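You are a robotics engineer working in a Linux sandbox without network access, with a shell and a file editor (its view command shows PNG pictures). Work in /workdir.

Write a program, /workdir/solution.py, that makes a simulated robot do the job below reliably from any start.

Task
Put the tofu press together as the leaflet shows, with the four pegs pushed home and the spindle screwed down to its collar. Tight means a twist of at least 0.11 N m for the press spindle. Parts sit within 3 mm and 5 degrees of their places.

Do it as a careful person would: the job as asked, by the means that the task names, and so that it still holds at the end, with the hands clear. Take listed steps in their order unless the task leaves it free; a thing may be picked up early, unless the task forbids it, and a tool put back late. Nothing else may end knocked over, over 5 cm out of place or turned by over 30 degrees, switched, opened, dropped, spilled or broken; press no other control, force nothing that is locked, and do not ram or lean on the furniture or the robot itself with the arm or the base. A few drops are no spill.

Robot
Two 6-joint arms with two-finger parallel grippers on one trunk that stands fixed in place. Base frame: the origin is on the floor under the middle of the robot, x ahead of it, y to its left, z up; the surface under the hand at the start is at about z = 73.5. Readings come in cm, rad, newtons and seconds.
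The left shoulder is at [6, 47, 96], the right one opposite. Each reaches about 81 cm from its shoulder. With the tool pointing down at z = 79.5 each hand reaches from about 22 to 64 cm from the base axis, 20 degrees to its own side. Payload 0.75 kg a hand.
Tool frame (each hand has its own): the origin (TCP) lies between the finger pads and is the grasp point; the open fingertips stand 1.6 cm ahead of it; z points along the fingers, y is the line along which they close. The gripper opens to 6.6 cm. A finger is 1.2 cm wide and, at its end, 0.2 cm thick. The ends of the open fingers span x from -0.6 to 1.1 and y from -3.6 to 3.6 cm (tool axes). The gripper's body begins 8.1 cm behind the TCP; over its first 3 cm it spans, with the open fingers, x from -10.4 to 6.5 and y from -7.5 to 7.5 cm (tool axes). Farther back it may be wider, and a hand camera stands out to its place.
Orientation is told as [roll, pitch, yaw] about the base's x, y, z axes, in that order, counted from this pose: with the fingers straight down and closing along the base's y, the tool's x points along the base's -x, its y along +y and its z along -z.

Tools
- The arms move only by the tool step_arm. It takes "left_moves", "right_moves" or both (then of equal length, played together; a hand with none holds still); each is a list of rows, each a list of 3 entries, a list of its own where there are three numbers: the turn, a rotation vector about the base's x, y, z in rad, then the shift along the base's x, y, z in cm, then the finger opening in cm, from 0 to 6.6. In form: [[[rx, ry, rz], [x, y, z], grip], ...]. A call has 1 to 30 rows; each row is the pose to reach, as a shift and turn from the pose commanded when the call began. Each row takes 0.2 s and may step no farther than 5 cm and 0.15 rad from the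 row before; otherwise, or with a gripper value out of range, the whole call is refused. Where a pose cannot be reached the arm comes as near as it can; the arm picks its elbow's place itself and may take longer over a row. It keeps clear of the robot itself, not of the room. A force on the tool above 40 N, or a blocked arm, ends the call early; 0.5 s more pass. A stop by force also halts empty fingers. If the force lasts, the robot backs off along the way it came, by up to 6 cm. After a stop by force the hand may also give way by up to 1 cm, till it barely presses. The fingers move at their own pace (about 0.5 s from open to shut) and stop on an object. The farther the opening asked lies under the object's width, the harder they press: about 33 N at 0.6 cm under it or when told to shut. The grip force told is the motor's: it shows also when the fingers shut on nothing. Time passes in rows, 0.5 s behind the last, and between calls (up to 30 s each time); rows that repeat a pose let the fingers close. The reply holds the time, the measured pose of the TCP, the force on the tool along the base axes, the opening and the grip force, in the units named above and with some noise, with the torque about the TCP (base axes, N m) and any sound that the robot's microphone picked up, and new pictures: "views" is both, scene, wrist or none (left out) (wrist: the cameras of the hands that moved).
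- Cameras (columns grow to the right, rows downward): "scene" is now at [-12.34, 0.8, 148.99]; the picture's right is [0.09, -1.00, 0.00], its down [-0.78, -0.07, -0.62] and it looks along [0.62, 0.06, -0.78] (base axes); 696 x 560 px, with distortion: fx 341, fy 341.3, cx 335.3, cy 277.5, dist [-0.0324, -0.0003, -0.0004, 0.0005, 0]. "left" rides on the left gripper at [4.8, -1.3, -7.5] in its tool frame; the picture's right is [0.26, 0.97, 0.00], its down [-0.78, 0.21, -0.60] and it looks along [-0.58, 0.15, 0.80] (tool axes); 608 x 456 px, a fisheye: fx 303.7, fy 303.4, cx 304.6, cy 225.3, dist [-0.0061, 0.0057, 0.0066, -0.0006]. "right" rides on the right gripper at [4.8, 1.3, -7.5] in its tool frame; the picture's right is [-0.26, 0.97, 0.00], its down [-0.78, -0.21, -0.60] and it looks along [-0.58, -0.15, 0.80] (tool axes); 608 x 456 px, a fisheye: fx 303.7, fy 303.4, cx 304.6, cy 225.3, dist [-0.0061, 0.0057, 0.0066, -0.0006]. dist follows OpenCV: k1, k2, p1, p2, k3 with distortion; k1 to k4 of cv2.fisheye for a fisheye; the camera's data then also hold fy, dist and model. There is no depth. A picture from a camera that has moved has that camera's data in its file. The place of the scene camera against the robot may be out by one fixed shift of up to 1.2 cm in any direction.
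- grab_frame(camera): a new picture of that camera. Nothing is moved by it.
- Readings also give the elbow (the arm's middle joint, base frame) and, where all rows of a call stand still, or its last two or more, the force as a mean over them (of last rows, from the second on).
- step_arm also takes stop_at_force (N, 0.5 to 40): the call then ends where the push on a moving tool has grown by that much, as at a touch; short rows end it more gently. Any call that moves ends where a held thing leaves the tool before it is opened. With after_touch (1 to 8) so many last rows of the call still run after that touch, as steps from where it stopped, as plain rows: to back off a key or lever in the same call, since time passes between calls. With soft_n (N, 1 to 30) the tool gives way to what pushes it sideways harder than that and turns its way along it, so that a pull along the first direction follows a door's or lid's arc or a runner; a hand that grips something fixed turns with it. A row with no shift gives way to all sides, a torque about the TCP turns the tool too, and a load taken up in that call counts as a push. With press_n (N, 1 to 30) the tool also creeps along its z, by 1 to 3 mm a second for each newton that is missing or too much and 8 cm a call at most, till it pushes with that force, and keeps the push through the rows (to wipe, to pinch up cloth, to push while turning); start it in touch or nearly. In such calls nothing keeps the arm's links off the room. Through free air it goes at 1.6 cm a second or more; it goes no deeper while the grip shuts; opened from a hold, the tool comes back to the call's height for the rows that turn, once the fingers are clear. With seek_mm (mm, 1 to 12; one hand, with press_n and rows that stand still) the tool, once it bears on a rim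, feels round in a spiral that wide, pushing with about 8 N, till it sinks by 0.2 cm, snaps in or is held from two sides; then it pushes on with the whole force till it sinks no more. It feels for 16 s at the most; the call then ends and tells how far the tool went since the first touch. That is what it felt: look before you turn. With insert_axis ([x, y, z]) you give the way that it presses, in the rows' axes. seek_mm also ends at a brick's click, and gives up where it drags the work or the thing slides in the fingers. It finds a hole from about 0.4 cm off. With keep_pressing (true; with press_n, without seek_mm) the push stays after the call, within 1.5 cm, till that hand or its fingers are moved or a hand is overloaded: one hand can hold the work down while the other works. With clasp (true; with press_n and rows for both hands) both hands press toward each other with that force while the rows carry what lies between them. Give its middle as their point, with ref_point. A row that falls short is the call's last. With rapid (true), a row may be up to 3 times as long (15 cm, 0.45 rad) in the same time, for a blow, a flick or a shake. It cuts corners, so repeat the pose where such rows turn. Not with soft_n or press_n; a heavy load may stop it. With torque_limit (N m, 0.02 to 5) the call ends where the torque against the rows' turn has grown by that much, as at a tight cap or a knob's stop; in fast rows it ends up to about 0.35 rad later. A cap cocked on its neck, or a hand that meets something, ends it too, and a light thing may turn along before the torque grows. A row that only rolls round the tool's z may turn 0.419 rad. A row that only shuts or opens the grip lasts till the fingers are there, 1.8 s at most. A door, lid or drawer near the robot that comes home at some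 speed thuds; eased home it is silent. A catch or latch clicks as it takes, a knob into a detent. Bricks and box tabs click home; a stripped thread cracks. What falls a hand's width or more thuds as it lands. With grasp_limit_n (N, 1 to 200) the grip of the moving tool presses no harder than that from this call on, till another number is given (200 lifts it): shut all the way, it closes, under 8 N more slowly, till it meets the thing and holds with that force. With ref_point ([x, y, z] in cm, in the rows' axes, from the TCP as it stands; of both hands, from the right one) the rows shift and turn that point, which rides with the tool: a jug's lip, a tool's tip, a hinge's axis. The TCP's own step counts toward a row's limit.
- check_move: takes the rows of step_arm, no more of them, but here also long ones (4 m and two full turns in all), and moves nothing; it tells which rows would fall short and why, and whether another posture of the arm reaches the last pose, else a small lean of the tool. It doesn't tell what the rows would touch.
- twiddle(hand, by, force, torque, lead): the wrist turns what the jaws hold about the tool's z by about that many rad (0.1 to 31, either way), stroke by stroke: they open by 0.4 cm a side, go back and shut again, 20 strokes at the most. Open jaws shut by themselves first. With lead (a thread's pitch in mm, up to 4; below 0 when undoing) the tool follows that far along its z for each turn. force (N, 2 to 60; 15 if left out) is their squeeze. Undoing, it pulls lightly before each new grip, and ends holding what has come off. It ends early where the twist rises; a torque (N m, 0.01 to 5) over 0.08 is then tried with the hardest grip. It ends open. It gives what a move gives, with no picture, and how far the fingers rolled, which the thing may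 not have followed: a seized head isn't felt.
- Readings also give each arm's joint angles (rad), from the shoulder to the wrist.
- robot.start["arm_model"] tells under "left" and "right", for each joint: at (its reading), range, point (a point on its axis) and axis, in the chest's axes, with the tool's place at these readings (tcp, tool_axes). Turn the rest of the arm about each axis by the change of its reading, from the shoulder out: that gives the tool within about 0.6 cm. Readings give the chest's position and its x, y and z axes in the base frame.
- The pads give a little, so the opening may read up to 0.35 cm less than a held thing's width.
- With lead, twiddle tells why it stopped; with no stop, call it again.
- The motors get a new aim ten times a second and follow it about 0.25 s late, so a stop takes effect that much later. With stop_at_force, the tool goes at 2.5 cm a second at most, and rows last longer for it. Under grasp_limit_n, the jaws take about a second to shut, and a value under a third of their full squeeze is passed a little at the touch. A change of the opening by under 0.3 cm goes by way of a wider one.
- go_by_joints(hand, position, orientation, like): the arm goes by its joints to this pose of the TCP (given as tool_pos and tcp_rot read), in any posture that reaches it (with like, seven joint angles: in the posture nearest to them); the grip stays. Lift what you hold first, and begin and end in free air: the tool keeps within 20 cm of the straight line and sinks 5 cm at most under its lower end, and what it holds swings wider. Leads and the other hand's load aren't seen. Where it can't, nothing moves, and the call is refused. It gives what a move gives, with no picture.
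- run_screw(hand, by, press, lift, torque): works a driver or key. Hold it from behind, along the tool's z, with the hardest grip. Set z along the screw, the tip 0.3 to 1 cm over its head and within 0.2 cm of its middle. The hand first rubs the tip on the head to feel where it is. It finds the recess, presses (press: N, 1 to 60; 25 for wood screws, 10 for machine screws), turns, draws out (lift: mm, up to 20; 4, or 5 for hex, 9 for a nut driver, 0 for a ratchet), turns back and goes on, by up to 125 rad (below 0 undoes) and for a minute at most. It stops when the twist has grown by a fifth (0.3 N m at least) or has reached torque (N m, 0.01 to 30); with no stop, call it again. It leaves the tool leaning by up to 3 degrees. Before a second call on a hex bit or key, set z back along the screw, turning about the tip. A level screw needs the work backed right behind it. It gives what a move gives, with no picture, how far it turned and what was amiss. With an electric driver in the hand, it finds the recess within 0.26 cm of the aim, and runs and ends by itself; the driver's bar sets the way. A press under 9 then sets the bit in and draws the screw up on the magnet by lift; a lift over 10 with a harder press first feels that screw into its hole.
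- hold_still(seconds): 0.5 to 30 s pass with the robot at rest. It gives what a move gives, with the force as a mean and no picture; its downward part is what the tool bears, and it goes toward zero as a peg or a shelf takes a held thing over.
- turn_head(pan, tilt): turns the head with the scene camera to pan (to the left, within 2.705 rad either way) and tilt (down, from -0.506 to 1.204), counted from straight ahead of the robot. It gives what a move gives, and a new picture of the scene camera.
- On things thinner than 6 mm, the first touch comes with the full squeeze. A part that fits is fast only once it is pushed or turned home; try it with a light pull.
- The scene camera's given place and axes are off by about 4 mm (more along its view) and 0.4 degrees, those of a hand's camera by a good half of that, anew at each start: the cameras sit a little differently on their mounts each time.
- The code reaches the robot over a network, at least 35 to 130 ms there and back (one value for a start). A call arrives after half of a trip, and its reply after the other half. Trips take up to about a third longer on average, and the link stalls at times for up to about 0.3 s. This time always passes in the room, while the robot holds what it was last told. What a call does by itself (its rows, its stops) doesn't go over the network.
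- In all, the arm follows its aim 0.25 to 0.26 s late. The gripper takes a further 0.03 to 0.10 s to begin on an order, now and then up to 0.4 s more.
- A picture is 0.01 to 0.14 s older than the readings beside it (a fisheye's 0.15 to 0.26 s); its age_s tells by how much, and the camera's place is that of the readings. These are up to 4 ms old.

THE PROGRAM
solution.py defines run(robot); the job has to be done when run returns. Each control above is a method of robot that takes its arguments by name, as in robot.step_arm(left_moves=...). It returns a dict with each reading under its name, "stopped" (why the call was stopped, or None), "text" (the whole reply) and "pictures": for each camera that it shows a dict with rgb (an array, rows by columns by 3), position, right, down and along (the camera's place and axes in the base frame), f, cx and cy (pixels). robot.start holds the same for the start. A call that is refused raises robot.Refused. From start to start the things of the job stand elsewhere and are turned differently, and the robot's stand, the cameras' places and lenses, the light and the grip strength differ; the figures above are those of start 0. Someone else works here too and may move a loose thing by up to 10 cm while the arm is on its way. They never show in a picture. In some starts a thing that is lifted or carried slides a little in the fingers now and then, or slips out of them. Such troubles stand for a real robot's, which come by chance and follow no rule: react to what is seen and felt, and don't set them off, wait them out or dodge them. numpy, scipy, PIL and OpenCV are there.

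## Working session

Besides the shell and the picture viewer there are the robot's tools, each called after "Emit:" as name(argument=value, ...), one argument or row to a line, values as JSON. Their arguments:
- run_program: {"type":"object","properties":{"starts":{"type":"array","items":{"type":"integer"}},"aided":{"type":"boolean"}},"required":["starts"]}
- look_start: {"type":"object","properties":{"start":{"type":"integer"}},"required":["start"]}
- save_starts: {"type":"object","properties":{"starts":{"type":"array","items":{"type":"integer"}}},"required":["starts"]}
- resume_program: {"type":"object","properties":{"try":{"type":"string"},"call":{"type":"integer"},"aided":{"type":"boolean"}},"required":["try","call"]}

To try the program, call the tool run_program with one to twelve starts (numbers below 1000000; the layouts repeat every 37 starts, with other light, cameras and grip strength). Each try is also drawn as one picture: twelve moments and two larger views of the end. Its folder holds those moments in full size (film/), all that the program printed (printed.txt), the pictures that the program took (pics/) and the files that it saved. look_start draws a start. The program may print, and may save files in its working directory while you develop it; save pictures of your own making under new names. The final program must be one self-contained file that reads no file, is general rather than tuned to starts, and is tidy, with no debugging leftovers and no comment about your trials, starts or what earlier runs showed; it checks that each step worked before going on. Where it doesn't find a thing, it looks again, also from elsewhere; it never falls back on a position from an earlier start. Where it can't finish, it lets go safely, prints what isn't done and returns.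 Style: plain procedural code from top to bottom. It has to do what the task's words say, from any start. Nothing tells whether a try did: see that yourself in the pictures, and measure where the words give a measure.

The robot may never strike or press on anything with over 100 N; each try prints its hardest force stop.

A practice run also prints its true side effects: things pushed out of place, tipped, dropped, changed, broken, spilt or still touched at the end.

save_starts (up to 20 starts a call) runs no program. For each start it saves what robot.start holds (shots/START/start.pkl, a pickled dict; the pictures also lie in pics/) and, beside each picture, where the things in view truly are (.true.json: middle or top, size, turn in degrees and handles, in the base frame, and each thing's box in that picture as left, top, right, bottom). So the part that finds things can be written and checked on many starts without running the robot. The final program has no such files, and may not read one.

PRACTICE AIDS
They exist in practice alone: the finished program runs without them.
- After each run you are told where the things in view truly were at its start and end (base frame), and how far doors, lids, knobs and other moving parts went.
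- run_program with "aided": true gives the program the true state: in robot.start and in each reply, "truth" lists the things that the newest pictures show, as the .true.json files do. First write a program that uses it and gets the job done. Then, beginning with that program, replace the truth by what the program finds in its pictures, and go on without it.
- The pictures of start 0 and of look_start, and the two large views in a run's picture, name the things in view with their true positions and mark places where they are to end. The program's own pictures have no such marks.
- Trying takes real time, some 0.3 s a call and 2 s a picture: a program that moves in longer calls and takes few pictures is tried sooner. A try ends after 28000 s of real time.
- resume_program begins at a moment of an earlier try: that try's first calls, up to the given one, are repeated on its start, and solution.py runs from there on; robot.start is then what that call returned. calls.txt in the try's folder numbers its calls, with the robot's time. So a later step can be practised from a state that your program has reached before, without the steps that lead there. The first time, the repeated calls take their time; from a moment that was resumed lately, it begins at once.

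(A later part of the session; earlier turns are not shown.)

View /workdir/dev/a.png

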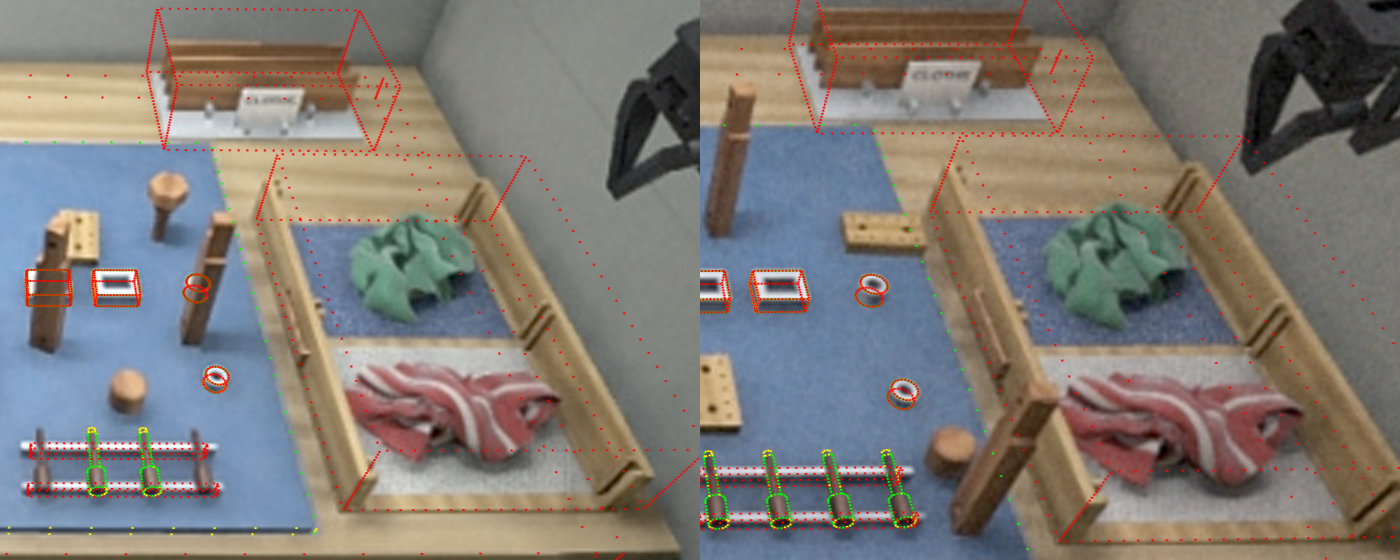

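```bash
cd /workdir && wc -l src/* dev/*.py build.py && cat build.py && cat src/00* src/10_math.py src/20_models.py 2>/dev/null
```

```text
   166 src/10_math.py
   161 src/20_models.py
   132 src/30_state.py
   215 src/40_vision.py
   183 src/45_search.py
   266 src/50_plan.py
   119 src/60_motion.py
   105 src/65_look.py
   258 src/70_task.py
    11 dev/an1.py
    66 dev/ba.py
    22 dev/ba2.py
    33 dev/cam.py
     4 dev/d2.py
     8 dev/d3.py
     3 dev/d4.py
    31 dev/dims.py
    52 dev/dv.py
    16 dev/err.py
    26 dev/err2.py
    25 dev/exp1.py
    39 dev/fing.py
    23 dev/fr.py
    15 dev/furn.py
    24 dev/g1.py
    64 dev/geo0.py
    25 dev/grip.py
    29 dev/idx.py
    23 dev/j1.py
     7 dev/j2.py
    17 dev/j3.py
    29 dev/j4.py
     7 dev/j5.py
    28 dev/j6.py
    21 dev/lay.py
    34 dev/lib0.py
    80 dev/lib1.py
  1605 dev/sol.py
     1 dev/stop1.py
    56 dev/stub.py
    14 dev/t1.py
    27 dev/t2.py
    15 dev/t3.py
    10 dev/t4.py
    70 dev/tail.py
    18 dev/top.py
     5 dev/v1.py
     6 dev/v2.py
    17 dev/v3.py
    10 dev/v4.py
     5 dev/v5.py
   118 dev/vis0.py
     6 build.py
  4350 total
import glob,sys
src=''.join(open(f).read() for f in sorted(glob.glob('/workdir/src/*.py'))).rstrip()+'\n'
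open('/workdir/dev/sol.py','w').write(src)
if len(sys.argv)>1:
    open('/workdir/solution.py','w').write(src+''.join('\n\n'+open(f'/workdir/dev/{t}.py').read() for t in sys.argv[1:] if t!='final'))
print(src.count('\n'),'lines')
"""Put the tofu press together in the order of its leaflet.

Every part, both hands and the three cameras are nodes of one pose estimate. Pictures correct
it by matching the edges of solid models, and each grasp, handover and insertion is planned
from it and then checked against new pictures. Lengths are in cm, angles in rad, and poses are
4 x 4 matrices.
"""
import cv2
import numpy as np
from scipy.sparse.csgraph import dijkstra
from scipy.spatial.transform import Rotation

HANDS = ("left", "right")
OTHER = {"left": "right", "right": "left"}
SIDE = {"left": 1, "right": -1}
BOTH = (-1, 1)
X, Y, Z = 0, 1, 2
PI = np.pi
EYE = np.eye(4)
TABLE_HEIGHT = 73.5
RANDOM = np.random.default_rng(0)
inv = np.linalg.inv


# ---------------------------------------------------------------- poses

def norm(v):
    return np.sqrt(np.einsum("...i,...i", v, v))


def unit(v):
    return v / (norm(v)[..., None] + 1e-12)


def shift(p):
    p = np.asarray(p, float)
    pose = np.zeros(p.shape[:-1] + (4, 4)) + EYE
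    pose[..., :3, 3] = p
    return pose


def turn(axis, angle):
    pose = np.zeros(np.shape(angle) + (4, 4)) + EYE
    i, j = (axis + 1) % 3, (axis + 2) % 3
    pose[..., i, i] = pose[..., j, j] = np.cos(angle)
    pose[..., j, i] = np.sin(angle)
    pose[..., i, j] = -np.sin(angle)
    return pose


def turns(count):
    """Evenly spaced turns about z."""
    return turn(Z, np.arange(count) * 2 * PI / count)


def at(pose, points):
    """Points carried by one pose or by each of many."""
    return points @ np.swapaxes(pose[..., :3, :3], -1, -2) + pose[..., None, :3, 3]


def from_step(step):
    """The pose given by a shift and a rotation vector."""
    step = np.array(step, float)
    pose = shift(step[..., :3])
    pose[..., :3, :3] = Rotation.from_rotvec(step[..., 3:]).as_matrix()
    return pose


def to_step(pose):
    return np.concatenate([pose[..., :3, 3], Rotation.from_matrix(pose[..., :3, :3]).as_rotvec()], -1)


def adjoint(pose):
    """Maps a small step in a pose's own axes to the same step in its parent's axes."""
    axes, out = pose[:3, :3], np.zeros((6, 6))
    out[:3, :3] = out[3:, 3:] = axes
    out[:3, 3:] = np.cross(pose[:3, 3], axes.T).T
    return out


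def grid(*ranges):
    return np.stack(np.meshgrid(*ranges, indexing="ij"), -1).reshape(-1, len(ranges))


# ---------------------------------------------------------------- the arms

JOINT_AXES = (Z, Y, Y, Z, Y, Z)
UPPER_ARM, FOREARM, WRIST_TO_TCP = (6.0, 0.0, 30.0), 30.0, 19.97
JOINT_LOW = np.array([-2.0, -1.2, 0.42, -2.8, 0.22, -2.9])
JOINT_HIGH = np.array([2.0, 1.19, 2.7, 2.8, 2.12, 2.9])


def shoulder(hand):
    return np.array([6.0, 47.0 * SIDE[hand], 96.0])


def arm_frames(hand, q):
    """The poses of the six joints and of the tool."""
    none = (0, 0, 0)
    pose, frames = shift(shoulder(hand)), []
    for k, link in enumerate((none, none, UPPER_ARM, (0, 0, FOREARM), none, none)):
        pose = pose @ shift(link) @ turn(JOINT_AXES[k], q[..., k])
        frames.append(pose)
    return frames + [pose @ shift((0, 0, WRIST_TO_TCP))]


def tool_pose(hand, q):
    return arm_frames(hand, q)[-1]


def joints_for(hand, pose):
    """Joint angles, elbow up, for tool poses; a pose too far away gets an elbow out of range."""
    wrist = pose[..., :3, 3] - WRIST_TO_TCP * pose[..., :3, 2] - shoulder(hand)
    upper, crank = np.hypot(UPPER_ARM[X], UPPER_ARM[Z]), np.arctan2(UPPER_ARM[X], UPPER_ARM[Z])
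    bend = np.arccos(np.clip((norm(wrist) ** 2 - upper ** 2 - FOREARM ** 2) / (2 * upper * FOREARM), -1, 1))
    lean = np.arctan2(norm(wrist[..., :2]), wrist[..., Z])
    lean = lean - np.arctan2(FOREARM * np.sin(bend), upper + FOREARM * np.cos(bend))
    waist = np.arctan2(wrist[..., Y], wrist[..., X])
    rest = turn(Y, -lean - bend) @ turn(Z, -waist) @ pose
    return np.stack([waist, lean - crank, bend + crank, np.arctan2(rest[..., 1, 2], rest[..., 0, 2]),
                     np.arccos(np.clip(rest[..., 2, 2], -1, 1)), np.arctan2(rest[..., 2, 1], -rest[..., 2, 0])], -1)


def leeway(q):
    """How far a posture is from the nearest joint limit."""
    return np.minimum(q - JOINT_LOW, JOINT_HIGH - q).min(-1)


def finger_balls():
    """Balls (x, y, z, radius) that fill the finger whose pad lies in the plane y = 0."""
    balls = []
    for z in (1.45, 1.1, 0.7, 0.2, -0.4, -1.1, -1.9, -2.9, -4.0, -5.4):
        inner, outer = max(0, -0.13 * z), min(0.92 - 0.43 * z, 2.9)
        radius = (outer - inner) / 2
        back, front = min(-0.5, -0.62 + 0.35 * z) + 0.6 * radius, 1.27 - 0.24 * z - 0.6 * radius
        balls += [(x, inner + radius, z, radius) for x in np.linspace(back, front, 4)]
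    return np.array(balls + [(x, 1.9, -7.2, 1.6) for x in (-1.4, 1.4)])


def body_balls(hand):
    """Balls that fill the gripper's rail, motor, bracket and camera."""
    rail = [(x, y, -9.6, 2.0) for x in (-1.2, 1.2) for y in np.linspace(-6.2, 6.2, 6)]
    motor = [(-1.0, 0, -13.0, 3.8), (-0.5, 0, -16.5, 3.8)]
    bracket = [(-5.5, 0, -12.5, 2.0)] + [(x, y, -12.2, 2.8) for x in (-8.0, -9.6) for y in (-0.8, 0.8)]
    return np.array(rail + motor + bracket + [(5.3, -1.4 * SIDE[hand], -8.3, 1.8)])


FINGER_BALLS = finger_balls()
HAND_BALLS = {hand: np.vstack([FINGER_BALLS, FINGER_BALLS * [1, -1, 1, 1], body_balls(hand)]) for hand in HANDS}


def hand_balls(hand, opening):
    """Centres, in the tool's axes, and radii of the hand's balls at one or many openings."""
    balls = HAND_BALLS[hand]
    jaw = np.sign(balls[:, :3]) * [0, 0.5, 0] * (np.arange(len(balls)) < 2 * len(FINGER_BALLS))[:, None]
    return balls[:, :3] + np.multiply.outer(opening, jaw), balls[:, 3]


def arm_balls(hand, q, opening):
    """Centres and radii of balls that fill the arm and the hand at one or many postures."""
    frames, (centres, radii) = arm_frames(hand, q), hand_balls(hand, opening)
    upper, fore = np.linspace((0, 0, 16), (3, 0, 30), 3), np.linspace((0, 0, 0), (0, 0, FOREARM), 9)
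    centres = np.concatenate([at(frames[1], upper), at(frames[2], fore), at(frames[6], centres)], -2)
    return centres, np.r_[[5.5] * len(upper), [4.5] * len(fore), radii]


# ---------------------------------------------------------------- solid models

UNKNOWN, BLUE, WHITE, PALE, RED, DARK = range(6)
# Per material: log red/blue, log red/green, and log brightness against the mat's.
COLOURS = np.array([[0, 0, 0], [-0.5, -0.24, 0], [0, 0, 0.3], [0.4, 0.14, 0.2], [0.61, 0.3, -0.4], [0.3, 0.21, -0.5]])

PLATE, SOCKET_X, SOCKET_TOP, SLAT_X, LONG_Y, SHORT_X = 2.0, 11.54, 5.6, 3.11, 5.07, 6.54
SHOULDER_Z, LOWER_HOLE, UPPER_HOLE, BEAM_TOP = 13.0, 2.03, 15.75, 2.2
PEG_SHANK, THREAD_Z, COLLAR_Z, KNOB_Z, KNOB_TOP, KNOB_FLATS = 4.6, 3.3, 5.1, 6.6, 8.45, 3.88


def box(x, y, low, high, length, width, material, rotation=EYE):
    half = np.array([length, width, high - low]) / 2
    return shift((x, y, (low + high) / 2)) @ rotation, half, False, material


def post(x, y, low, high, radius, material):
    return shift((x, y, (low + high) / 2)), np.array([radius, radius, (high - low) / 2]), True, material


def ring(centre, radius, rotation=EYE):
    """Points and directions along the rim of a hole."""
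    rim = shift(centre) @ rotation @ turns(max(8, int(22 * radius))) @ shift((radius, 0, 0))
    return rim[:, :3, 3], rim[:, :3, Y]


def material_at(solids, points):
    found = np.full(len(points), -1)
    for frame, half, is_round, material in solids:
        u = np.abs(at(inv(frame), points)) / half
        found[(u.max(1) <= 1) & (norm(u[:, :2]) * is_round <= 1)] = material
    return found


def solid_edges(half, is_round):
    """Points on a solid's edges, with the edges' directions and the normals of both faces."""
    edges, axes = [], np.eye(3)
    if is_round:
        for end in BOTH:
            points, along = ring((0, 0, end * half[Z]), half[X])
            edges.append((points, along, unit(points * [1, 1, 0]), unit(points * [0, 0, 1])))
    else:
        for k, a, b in grid(range(3), BOTH, BOTH):
            one, two = a * axes[k - 1], b * axes[k - 2]
            count = int(np.clip(half[k] / 0.17, 1, 24))
            points = (np.linspace(-1, 1, 2 * count + 1)[1::2, None] * axes[k] + one + two) * half
            edges.append(np.broadcast_arrays(points, axes[k], one, two))
    return [np.vstack(column) for column in zip(*edges)]


def shape(solids, rings=(), scenery=()):
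    """A model: its solids, its outer edges, and points that fill it. Scenery gives no edges."""
    edges = list(rings)
    for frame, half, is_round, material in solids:
        points, along, one, two = solid_edges(half, is_round)
        beside = [material_at(solids, at(frame, points + 0.01 * way)) for way in (one + two, one - two, two - one)]
        outer = (np.array(beside) != material).all(0)
        edges.append((at(frame, points[outer]), along[outer] @ frame[:3, :3].T))
    points, along = (np.vstack(column) for column in zip(*edges))
    cloud = RANDOM.uniform(points.min(0), points.max(0), (3000, 3))
    cloud = cloud[material_at(solids, cloud) >= 0][:240]
    frames, half, is_round, material = (np.array(column) for column in zip(*solids, *scenery))
    return dict(frames=frames, half=half, round=is_round, material=material, points=points, along=along,
                cloud=cloud, cloud_material=material_at(solids, cloud))


def mat_shape():
    """The work mat, from the middle of its top, with the fixtures on and around it."""
    scenery = [box(7.5, -8.5, -5, -1.2, 75, 130, PALE), box(-5.5, -63, -1.2, 9.0, 40, 29, UNKNOWN),
               box(17.0, 22.5, -1.8, 28, 0.5, 42, UNKNOWN, turn(Y, 0.48)), box(37, -53, -1.2, 9, 18, 28, UNKNOWN)]
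    scenery += [box(0, 59, -1.2, 70, 120, 2, UNKNOWN)]
    fixtures = [box(-24.47, -27.5, 0, 1.4, 0.6, 17.6, WHITE), box(-20.35, -27.5, 0, 1.8, 0.6, 16.8, WHITE)]
    fixtures += [box(x, 34.25, 0, 1.8, 0.8, 16.6, WHITE) for x in (-13.5, -7.5)]
    fixtures += [box(1, y, 0, 1.8, 3.78, 4.78, WHITE) for y in (-22, -29.5)]
    fixtures += [post(1, -38.5, 0, 1.8, 1.28, WHITE), post(-11.5, -38.5, 0, 1.3, 1.16, WHITE)]
    return shape([box(0, 0, -1.2, 0, 56, 90, BLUE)] + fixtures[4:], scenery=scenery + fixtures[:4])


def bed_shape():
    solids, rings = [box(0, 0, 0, PLATE, 28, 16, PALE)], []
    for a, b in grid(BOTH, BOTH):
        solids += [box(a * SOCKET_X + b * 1.945, 0, PLATE, SOCKET_TOP, 0.77, 3.68, RED),
                   box(a * SOCKET_X, b * 1.45, PLATE, SOCKET_TOP, 3.12, 0.78, RED),
                   box(0, a * LONG_Y + b * 0.82, PLATE, PLATE + 0.67, 9, 0.35, RED),
                   box(a * 8.92, b * LONG_Y, PLATE, PLATE + 0.67, 0.35, 1.56, RED),
                   post(a * SLAT_X, b * 2.2, PLATE, PLATE + 1.02, 0.39, RED)]
        rings.append(ring((a * SOCKET_X, b * 1.84, PLATE + LOWER_HOLE), 0.45, turn(X, PI / 2)))
    return shape(solids, rings)


def upright_shape():
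    return shape([box(0, 0, 0, SHOULDER_Z, 3, 2, RED), box(0, 0, SHOULDER_Z, 17.6, 1.8, 2, RED)],
                 [ring((0, y, z), 0.45, turn(X, PI / 2)) for y in BOTH for z in (LOWER_HOLE, UPPER_HOLE)])


def beam_shape():
    solids, end = [box(0, 0, 0, BEAM_TOP, 2 * SOCKET_X - 1.95, 3.6, RED)], 14 - SOCKET_X - 0.975
    solids += [box(a * (14 - end / 2), 0, 0, BEAM_TOP, end, 3.6, RED) for a in BOTH]
    solids += [box(a * SOCKET_X, b * 1.4325, 0, BEAM_TOP, 1.95, 0.735, RED) for a in BOTH for b in BOTH]
    return shape(solids, [ring((0, 0, z), 0.97) for z in (0, BEAM_TOP)])


def slat_shape():
    drains = [ring((x, y, 1.6), 0.18) for x in (-1.4, 1.4) for y in (-3, -1.5, 0, 1.5, 3)]
    return shape([box(0, 0, 0, 1.6, 4.6, 7.8, PALE)], drains + [ring((0, y, 1.6), 0.455) for y in (-2.2, 2.2)])


def side_shape(length, notch, notch_low):
    """A side of the mould, with two notches through its upper or its lower half."""
    end = length / 2 - notch - 0.61
    return shape([box(0, 0, 3 - notch_low, 6 - notch_low, length, 1.1, PALE),
                  box(0, 0, notch_low, notch_low + 3, 2 * notch - 1.22, 1.1, PALE)]
                 + [box(a * (length - end) / 2, 0, notch_low, notch_low + 3, end, 1.1, PALE) for a in BOTH])


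def spindle_shape():
    knob = [box(0, 0, KNOB_Z, KNOB_TOP, KNOB_FLATS / 3 ** 0.5, KNOB_FLATS, RED, third) for third in turns(3)]
    return shape([post(0, 0, 0, THREAD_Z, 0.75, RED), post(0, 0, THREAD_Z, COLLAR_Z, 0.85, RED),
                  post(0, 0, COLLAR_Z, KNOB_Z, 1.31, RED)] + knob)


SHAPES = {
    "mat": mat_shape(), "bed": bed_shape(), "upright": upright_shape(), "beam": beam_shape(), "slat": slat_shape(),
    "long side": side_shape(17.2, SHORT_X, 3), "short side": side_shape(14.2, LONG_Y, 0), "spindle": spindle_shape(),
    "lid": shape([box(0, 0, 0, 1.1, 11.6, 8.6, PALE), box(0, 0, 1.1, 5.2, 6, 2.8, RED)], [ring((0, 0, 5.2), 0.67)]),
    "block": shape([post(0, 0, 0, 1, 0.59, RED), post(0, 0, 1, 3.7, 1.8, RED), post(0, 0, 3.7, 4, 1.5, RED)]),
    "peg": shape([post(0, 0, 0, 0.5, 0.32, DARK), post(0, 0, 0.5, PEG_SHANK, 0.4, DARK),
                  post(0, 0, PEG_SHANK, 6.8, 0.8, DARK)]),
}
# Per kind of part, largest first: how many there are, how many turns about z leave it the same,
# and the turns by which it can rest on a flat surface, the usual one first.
ON_FACE = [turn(X, PI / 2)]
KINDS = {
    "bed": (1, 2, [EYE]),
    "beam": (1, 2, [EYE] + ON_FACE),
    "long side": (2, 2, [EYE] + ON_FACE),
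    "short side": (2, 2, [EYE] + ON_FACE),
    "lid": (1, 2, [EYE, turn(X, 2.19)]),
    "upright": (2, 2, [EYE, turn(Y, PI / 2)] + ON_FACE),
    "slat": (2, 2, [EYE, turn(Y, PI / 2)]),
    "spindle": (1, 6, [EYE, turn(X, PI), turn(X, 1.39)]),
    "block": (1, 24, [EYE, turn(X, PI), turn(X, 0.69)] + ON_FACE),
    "peg": (4, 24, [turn(X, 1.48)]),
}
PARTS = {f"{kind} {k + 1}" if count > 1 else kind: kind for kind, (count, _, _) in KINDS.items() for k in range(count)}
# Where the racks on the mat hold their parts.
RACK_SLOTS = {
    "short side": [shift((-10.5, y, 0.3)) for y in (27.5, 32)],
    "long side": [shift((-10.5, y, 0.3)) for y in (36.5, 41)],
    "peg": [shift((-18.4, y, 1.7)) @ turn(Y, -PI / 2) for y in (-20, -25, -30, -35)],
}


def model(name):
    return SHAPES[PARTS.get(name, name)]


def symmetries(name):
    return turns(KINDS[PARTS[name]][1])
```

```bash
cd /workdir && cat src/30_state.py src/40_vision.py
```

```text
# ---------------------------------------------------------------- the pose estimate

# A node has a pose in its parent's axes and six slots in the covariance. A hand hangs on its
# arm's joint readings plus their unknown offsets; its own pose is the small error left over.
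NAMES = [hand + end for hand in HANDS for end in (" joints", "", " camera")] + ["scene camera", "mat", *PARTS]
SLOTS = {name: slice(6 * k, 6 * k + 6) for k, name in enumerate(NAMES)}
SIZE = 6 * len(NAMES)
COVARIANCE = np.zeros((SIZE, SIZE))
PARENT, LOCAL = {}, {}
ARMS = {hand: {} for hand in HANDS}
WANDER = np.array([0.12, 0.12, 0.12, 0.0035, 0.0035, 0.0035])


def locate(name):
    """A node's pose in the base frame, and how that pose moves with the estimate's slots."""
    slope = np.zeros((6, SIZE))
    if name is None:
        return EYE, slope
    if name.endswith("joints"):
        hand = name.split()[0]
        frames = arm_frames(hand, ARMS[hand]["read"] + LOCAL[name])
        axes = np.array([frame[:3, axis] for frame, axis in zip(frames, JOINT_AXES)])
        slope[:, SLOTS[name]] = np.hstack([np.cross([frame[:3, 3] for frame in frames[:6]], axes), axes]).T
        return frames[6], slope
    pose, slope = locate(PARENT[name])
    pose = pose @ LOCAL[name]
    slope[:, SLOTS[name]] = adjoint(pose)
    return pose, slope


def pose_of(name):
    return locate(name)[0]


def relative(name, base):
    """A node's pose in another's axes, and how it moves in its own axes with the slots."""
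    (pose, slope), (base_pose, base_slope) = locate(name), locate(base)
    return inv(base_pose) @ pose, adjoint(inv(pose)) @ (slope - base_slope)


def posture(hand):
    return joints_for(hand, pose_of(hand))


def bodies():
    return [name for name in ("mat", *PARTS) if name in PARENT]


def held_by(hand):
    return next((name for name in PARTS if PARENT.get(name) == hand), None)


def nudge(step):
    for name in PARENT:
        part = step[SLOTS[name]]
        if part.any():
            LOCAL[name] = LOCAL[name] + part if name.endswith("joints") else LOCAL[name] @ from_step(part)


def loosen(name, spread, frame=None):
    """Add uncertainty to a node, along and about the axes of a frame (its own by default)."""
    carry = np.eye(6) if frame is None else adjoint(inv(pose_of(name)) @ frame)
    COVARIANCE[SLOTS[name], SLOTS[name]] += (carry * np.square(spread)) @ carry.T


def put(name, parent, pose, spread):
    """Start a node afresh at a pose in the base frame, uncertain along the base's axes."""
    PARENT[name], LOCAL[name] = parent, inv(pose_of(parent)) @ pose
    COVARIANCE[SLOTS[name]] = COVARIANCE[:, SLOTS[name]] = 0
    loosen(name, spread, shift(pose[:3, 3]))


def attach(name, parent):
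    """Let a part ride on another node from now on."""
    change = np.eye(SIZE)
    LOCAL[name], change[SLOTS[name]] = relative(name, parent)
    PARENT[name] = parent
    COVARIANCE[:] = change @ COVARIANCE @ change.T


def constrain(name, base, expected, spread):
    """Take in that a node is at an expected pose in another's axes, within a spread."""
    pose, slope = relative(name, base)
    gain = COVARIANCE @ slope.T @ inv(slope @ COVARIANCE @ slope.T + np.diag(np.square(spread)))
    nudge(gain @ to_step(inv(pose) @ expected))
    COVARIANCE[:] -= gain @ slope @ COVARIANCE


def wander(hand, amount):
    """Forget part of what is known of a hand's leftover error, as its arm has moved."""
    keep = np.exp(-amount)
    LOCAL[hand] = from_step(keep * to_step(LOCAL[hand]))
    COVARIANCE[SLOTS[hand]] *= keep
    COVARIANCE[:, SLOTS[hand]] *= keep
    loosen(hand, WANDER * np.sqrt(1 - keep ** 2))


def remember():
    return dict(PARENT), dict(LOCAL), COVARIANCE.copy()


def restore(state):
    PARENT.clear()
    PARENT.update(state[0])
    LOCAL.update(state[1])
    COVARIANCE[:] = state[2]


def read_joints(reply, hand):
    roll, pitch, yaw = reply[hand + "_tcp_rot"]
    pose = shift(reply[hand + "_tool_pos"]) @ turn(Z, yaw) @ turn(Y, pitch) @ turn(X, roll) @ turn(Y, PI)
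    return joints_for(hand, pose)


def stated_pose(picture):
    pose = shift(picture["position"])
    pose[:3, :3] = np.transpose([picture["right"], picture["down"], picture["along"]])
    return from_step(to_step(pose))


def begin_estimate(start):
    PARENT.clear()
    COVARIANCE[:] = 0
    for hand in HANDS:
        joints, read = hand + " joints", read_joints(start, hand)
        ARMS[hand].update(read=read, width=start[hand + "_grip_width"])
        PARENT[joints], LOCAL[joints] = None, np.zeros(6)
        COVARIANCE[SLOTS[joints], SLOTS[joints]] = np.diag(np.square([0.025, 0.015, 0.015, 0.05, 0.03, 0.04]))
        put(hand, joints, tool_pose(hand, read), WANDER)
        put(hand + " camera", hand, stated_pose(start["pictures"][hand]), [0.25] * 3 + [0.005] * 3)


# ---------------------------------------------------------------- matching edges

def project(picture, points):
    """Pixels of points given in the camera's axes."""
    k, x, y, z = picture["dist"], points[..., X], points[..., Y], points[..., Z]
    if picture["model"] == "fisheye":
        off = np.hypot(x, y) + 1e-9
        angle = np.arctan2(off, z)
        a2 = angle * angle
        scale = angle * (1 + a2 * (k[0] + a2 * (k[1] + a2 * (k[2] + a2 * k[3])))) / off
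        u, v = x * scale, y * scale
    else:
        x, y = x / z, y / z
        r2 = x * x + y * y
        scale = 1 + r2 * (k[0] + r2 * (k[1] + r2 * k[4]))
        u = x * scale + 2 * k[2] * x * y + k[3] * (r2 + 2 * x * x)
        v = y * scale + 2 * k[3] * x * y + k[2] * (r2 + 2 * y * y)
    return np.stack([picture["cx"] + picture["f"] * u, picture["cy"] + picture["fy"] * v], -1)


def in_frame(picture, points, pixels):
    height, width = picture["rgb"].shape[:2]
    return ((pixels > 4) & (pixels < (width - 5, height - 5))).all(-1) & (points[..., Z] > 0.53 * norm(points))


def camera_pose(picture):
    return pose_of(picture["node"]) @ picture["offset"]


def prepare(picture, camera):
    """A picture with its linear colours and with the arms as its camera has them before it."""
    picture = dict(picture, camera=camera, node=camera + " camera", offset=EYE)
    picture["linear"] = cv2.GaussianBlur((picture["rgb"].astype(np.float32) / 255) ** 2.2, (0, 0), 0.6)
    picture["balls"] = arms_before(camera, camera_pose(picture), {hand: posture(hand) for hand in HANDS})
    return picture


def arms_before(camera, view, postures):
    """The balls of both arms in a camera's axes, without the one that the camera is in."""
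    balls = []
    for hand in HANDS:
        centres, radii = arm_balls(hand, postures[hand], ARMS[hand]["width"])
        balls.append(np.c_[at(inv(view), centres), radii + (0.15 if hand == camera else 0.25)])
    balls = np.vstack(balls)
    return balls[norm(balls[:, :3]) > balls[:, 3] + 1]


def arm_depth(balls, rays):
    """How far each ray runs before it meets an arm."""
    along = rays @ balls[:, :3].T
    return np.where(along > np.sqrt(norm(balls[:, :3]) ** 2 - balls[:, 3] ** 2), along, 1e3).min(1)


def solids_in(view, names):
    """The solids of the named bodies in a camera's axes."""
    solids = {key: np.concatenate([model(name)[key] for name in names]) for key in ("half", "round", "material")}
    solids["frames"] = np.concatenate([inv(view) @ pose_of(name) @ model(name)["frames"] for name in names])
    solids["material"] = np.r_[solids["material"], UNKNOWN]
    return solids


def cast(solids, rays, shrink=0.0):
    """Per ray from the camera: the distance to the first solid, and three times its number plus its face's axis."""
    half, centres = solids["half"] - shrink, solids["frames"][:, :3, 3]
    tangent = norm(centres) ** 2 - norm(half) ** 2
    ray, solid = np.nonzero(rays @ centres.T > np.where(tangent > 0, np.sqrt(np.abs(tangent)), -1e9))
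    scaled = solids["frames"][:, :3, :3] / half[:, None]
    origin = -np.einsum("mi,mij->mj", centres, scaled)[solid]
    way = np.einsum("ni,nij->nj", rays[ray], scaled[solid]) + 1e-12
    middle, extent = -origin / way, 1 / np.abs(way)
    k = solids["round"][solid]
    speed = norm(way[k, :2]) ** 2
    nearest = -(origin[k, :2] * way[k, :2]).sum(1) / speed
    chord = nearest ** 2 - (norm(origin[k, :2]) ** 2 - 1) / speed
    middle[k, :2], extent[k, :2] = nearest[:, None], (np.sign(chord) * np.sqrt(np.abs(chord)))[:, None]
    enter = middle - extent
    distance = enter.max(1)
    hits = np.nonzero((distance < (middle + extent).min(1)) & (distance > 0))[0]
    hits = hits[np.argsort(-distance[hits])]
    depth, face = np.full(len(rays), 1e3), np.full(len(rays), -3)
    depth[ray[hits]], face[ray[hits]] = distance[hits], 3 * solid[hits] + enter[hits].argmax(1)
    return depth, face


def finger_edges(opening):
    """Points and directions on the sharp edges of both fingers, in the tool's axes."""
    lines = np.array([[(-2.03, 0.52, -4), (-0.07, -0.01, 1.57)], [(-0.07, -0.01, 1.57), (0.92, -0.01, 1.555)],
                      [(0.92, 0.25, 1.555), (1.745, 1.945, -2.5)]])
    points, along = [], []
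    for side, k in grid(BOTH, range(3)):
        start, end = (lines[k] + [0, opening / 2, 0]) * [1, side, 1]
        points.append(np.linspace(start, end, 14)[2:-2])
        along.append(np.tile(unit(end - start), (10, 1)))
    return np.vstack(points), np.vstack(along)


def outline(name, view):
    """A body's edges and the outlines of its round solids, in a camera's axes."""
    pose = inv(view) @ pose_of(name)
    if name in HANDS:
        points, along = finger_edges(ARMS[name]["width"])
        return at(pose, points), along @ pose[:3, :3].T
    body = model(name)
    points, along = [at(pose, body["points"])], [body["along"] @ pose[:3, :3].T]
    wooden = body["round"] & (body["material"] >= PALE)
    for frame, (radius, _, half) in zip(pose @ body["frames"][wooden], body["half"][wooden]):
        eye = -frame[:3, 3] @ frame[:3, :3]
        heights = np.linspace(-half, half, 2 * max(1, int(half / 0.15)) + 1)[1::2]
        angles = np.arctan2(eye[Y], eye[X]) + np.multiply(BOTH, np.arccos(min(1, radius / norm(eye[:2]))))
        angle, height = grid(angles, heights).T
        points.append(at(frame, np.c_[radius * np.cos(angle), radius * np.sin(angle), height]))
        along.append(np.tile(frame[:3, Z], (len(angle), 1)))
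    return np.vstack(points), np.vstack(along)


def expected_edges(picture, names):
    """The edge points of the named bodies that the picture should show."""
    view = camera_pose(picture)
    solids, outlines = solids_in(view, bodies()), [outline(name, view) for name in names]
    owner = np.concatenate([np.full(len(points), k) for k, (points, _) in enumerate(outlines)])
    points, along = (np.vstack(column) for column in zip(*outlines))
    pixels, rays, distance = project(picture, points), unit(points), norm(points)
    finger = np.array([name in HANDS for name in names])[owner]
    own = np.array([name == picture["camera"] for name in names])[owner]
    k = np.nonzero(in_frame(picture, points, pixels) & (own | ~finger))[0]
    k = k[own[k] | (arm_depth(picture["balls"], rays[k]) > distance[k])]
    k = k[cast(solids, rays[k], 0.01)[0] > distance[k] - 0.005]
    points, pixels, across = points[k], pixels[k], unit(np.cross(rays[k], along[k]))
    tangent = 100 * (project(picture, points + 0.01 * along[k]) - pixels)
    normal = unit(tangent)[:, ::-1] * [-1, 1]
    scale = 100 * ((project(picture, points + 0.01 * across) - pixels) * normal).sum(1, keepdims=True) + 1e-9
    beside = unit(points + across / scale * np.array([-2.6, -0.3, 0.3, 2.6])[:, None, None])
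    faces = cast(solids, beside.reshape(-1, 3))[1].reshape(4, -1)
    return dict(owner=owner[k], pixels=pixels, tangent=unit(tangent), normal=normal,
                slope=np.c_[across, np.cross(points, across)] * scale,
                materials=solids["material"][faces[[0, 3]] // 3] * ~own[k],
                length=np.minimum(1, norm(tangent) / 10),
                lone=own[k] | (faces[0] == faces[1]) & (faces[2] == faces[3]))


def edges_near(picture, edges, reach):
    """Offsets and strengths of the picture's best edges across each expected edge point."""
    offsets = np.arange(-reach - 3, reach + 3.1, 0.5)
    profile = 0
    for aside in (-1.2, 0, 1.2):
        line = (edges["pixels"] + aside * edges["tangent"])[:, None] + offsets[:, None] * edges["normal"][:, None]
        profile += cv2.remap(picture["linear"], line.astype(np.float32), None, cv2.INTER_LINEAR,
                             borderMode=cv2.BORDER_REPLICATE) / 3
    rise, shade = norm(profile[:, 5:-3] - profile[:, 3:-5]), 255 * profile ** (1 / 2.2)
    contrast = (norm(shade[:, 5:-3] - shade[:, 3:-5]) / (shade[:, 4:-4, 1] + 25)) ** 2
    hue = np.log((shade[..., :1] + 6) / (shade[..., :0:-1] + 6))
    change = (COLOURS[edges["materials"][1], :2] - COLOURS[edges["materials"][0], :2])[:, None]
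    telling = edges["materials"].all(0)[:, None] & (norm(change) > 0.4)
    agreement = np.clip(2.5 * ((hue[:, 8:] - hue[:, :-8]) * change).sum(2) / (norm(change) ** 2 + 1e-6), 0.05, 1)
    strength = contrast / (contrast + 0.08 ** 2) * np.where(telling, agreement, 0.7)
    strength = strength[:, 1:-1] * ((rise[:, 1:-1] > rise[:, :-2]) & (rise[:, 1:-1] >= rise[:, 2:]))
    row, best = np.arange(len(rise))[:, None], np.argsort(-strength, axis=1)[:, :4]
    before, peak, after = rise[row, best], rise[row, best + 1], rise[row, best + 2]
    fine = 0.25 * np.clip((before - after) / (before - 2 * peak + after - 1e-9), -1, 1)
    return offsets[best + 5] + fine, strength[row, best]


def gather_edges(pictures, names, reach):
    """Expected and found edges of all pictures, and per picture and body how they move with the slots."""
    found, slopes = [], []
    located = [locate(name)[1] for name in names]
    for number, picture in enumerate(pictures):
        into_camera, own = adjoint(inv(camera_pose(picture))), locate(picture["node"])[1]
        slopes += [into_camera @ (slope - own) for slope in located]
        edges = expected_edges(picture, names)
        if len(edges["owner"]):
            found.append((edges["owner"] + number * len(names), edges["slope"], edges["length"], edges["lone"],
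                          *edges_near(picture, edges, reach)))
    return [np.concatenate(column) for column in zip(*found)], np.array(slopes)


def fit(pictures, names, reaches=(12, 6, 3)):
    """Correct the estimate by the pictures' edges.

    Returns, per body, how much of its edges should show and the share of that which was found.
    """
    total, seen, share = np.zeros(SIZE), np.zeros(len(names)), np.zeros(len(names))
    posterior = COVARIANCE
    for reach in reaches:
        found, slopes = gather_edges(pictures, names, reach)
        if not found:
            break
        group, slope, length, lone, offsets, strength = found
        member = (group == np.arange(len(slopes))[:, None]) * 1.0
        prior = (slopes @ COVARIANCE @ slopes.transpose(0, 2, 1))[group]
        spread = 1.5 * np.sqrt(np.abs(np.einsum("ni,nij,nj->n", slope, prior, slope)))
        outer = (slope[:, :, None] * slope[:, None]).reshape(-1, 36)
        weight = length * np.where(lone, 1, 0.3 if reach > 3 else 0.05)
        step = np.zeros(SIZE)
        for blur in np.geomspace(reach / 2, reach / 5, 6):
            sigma = np.clip(spread, 0.6, blur)
            miss = offsets - (slope * (slopes @ step)[group]).sum(1)[:, None]
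            pull = strength * np.exp(-0.5 * (miss / sigma[:, None]) ** 2)
            match = pull.sum(1) / (pull.sum(1) + 0.12)
            shown, matched = member @ weight, member @ (weight * match)
            trust = np.clip((matched / (shown + 1.5) - (0.2 if reach <= 3 else 0)) / 0.2, 0, 1) / (1 + matched / 80)
            noise = weight * match * trust[group] / (1.6 * sigma) ** 2
            aim = (pull * offsets).sum(1) / (pull.sum(1) + 1e-9)
            stacked = slopes.reshape(-1, SIZE).T
            information = stacked @ (((member * noise) @ outer).reshape(-1, 6, 6) @ slopes).reshape(-1, SIZE)
            posterior = np.linalg.solve(np.eye(SIZE) + COVARIANCE @ information, COVARIANCE)
            step = posterior @ (stacked @ ((member * (noise * aim)) @ slope).ravel() + information @ total) - total
        nudge(step)
        total += step
        seen = shown.reshape(len(pictures), -1).sum(0)
        share = matched.reshape(len(pictures), -1).sum(0) / (seen + 1e-9)
    COVARIANCE[:] = (posterior + posterior.T) / 2
    return dict(zip(names, zip(seen, share)))
```

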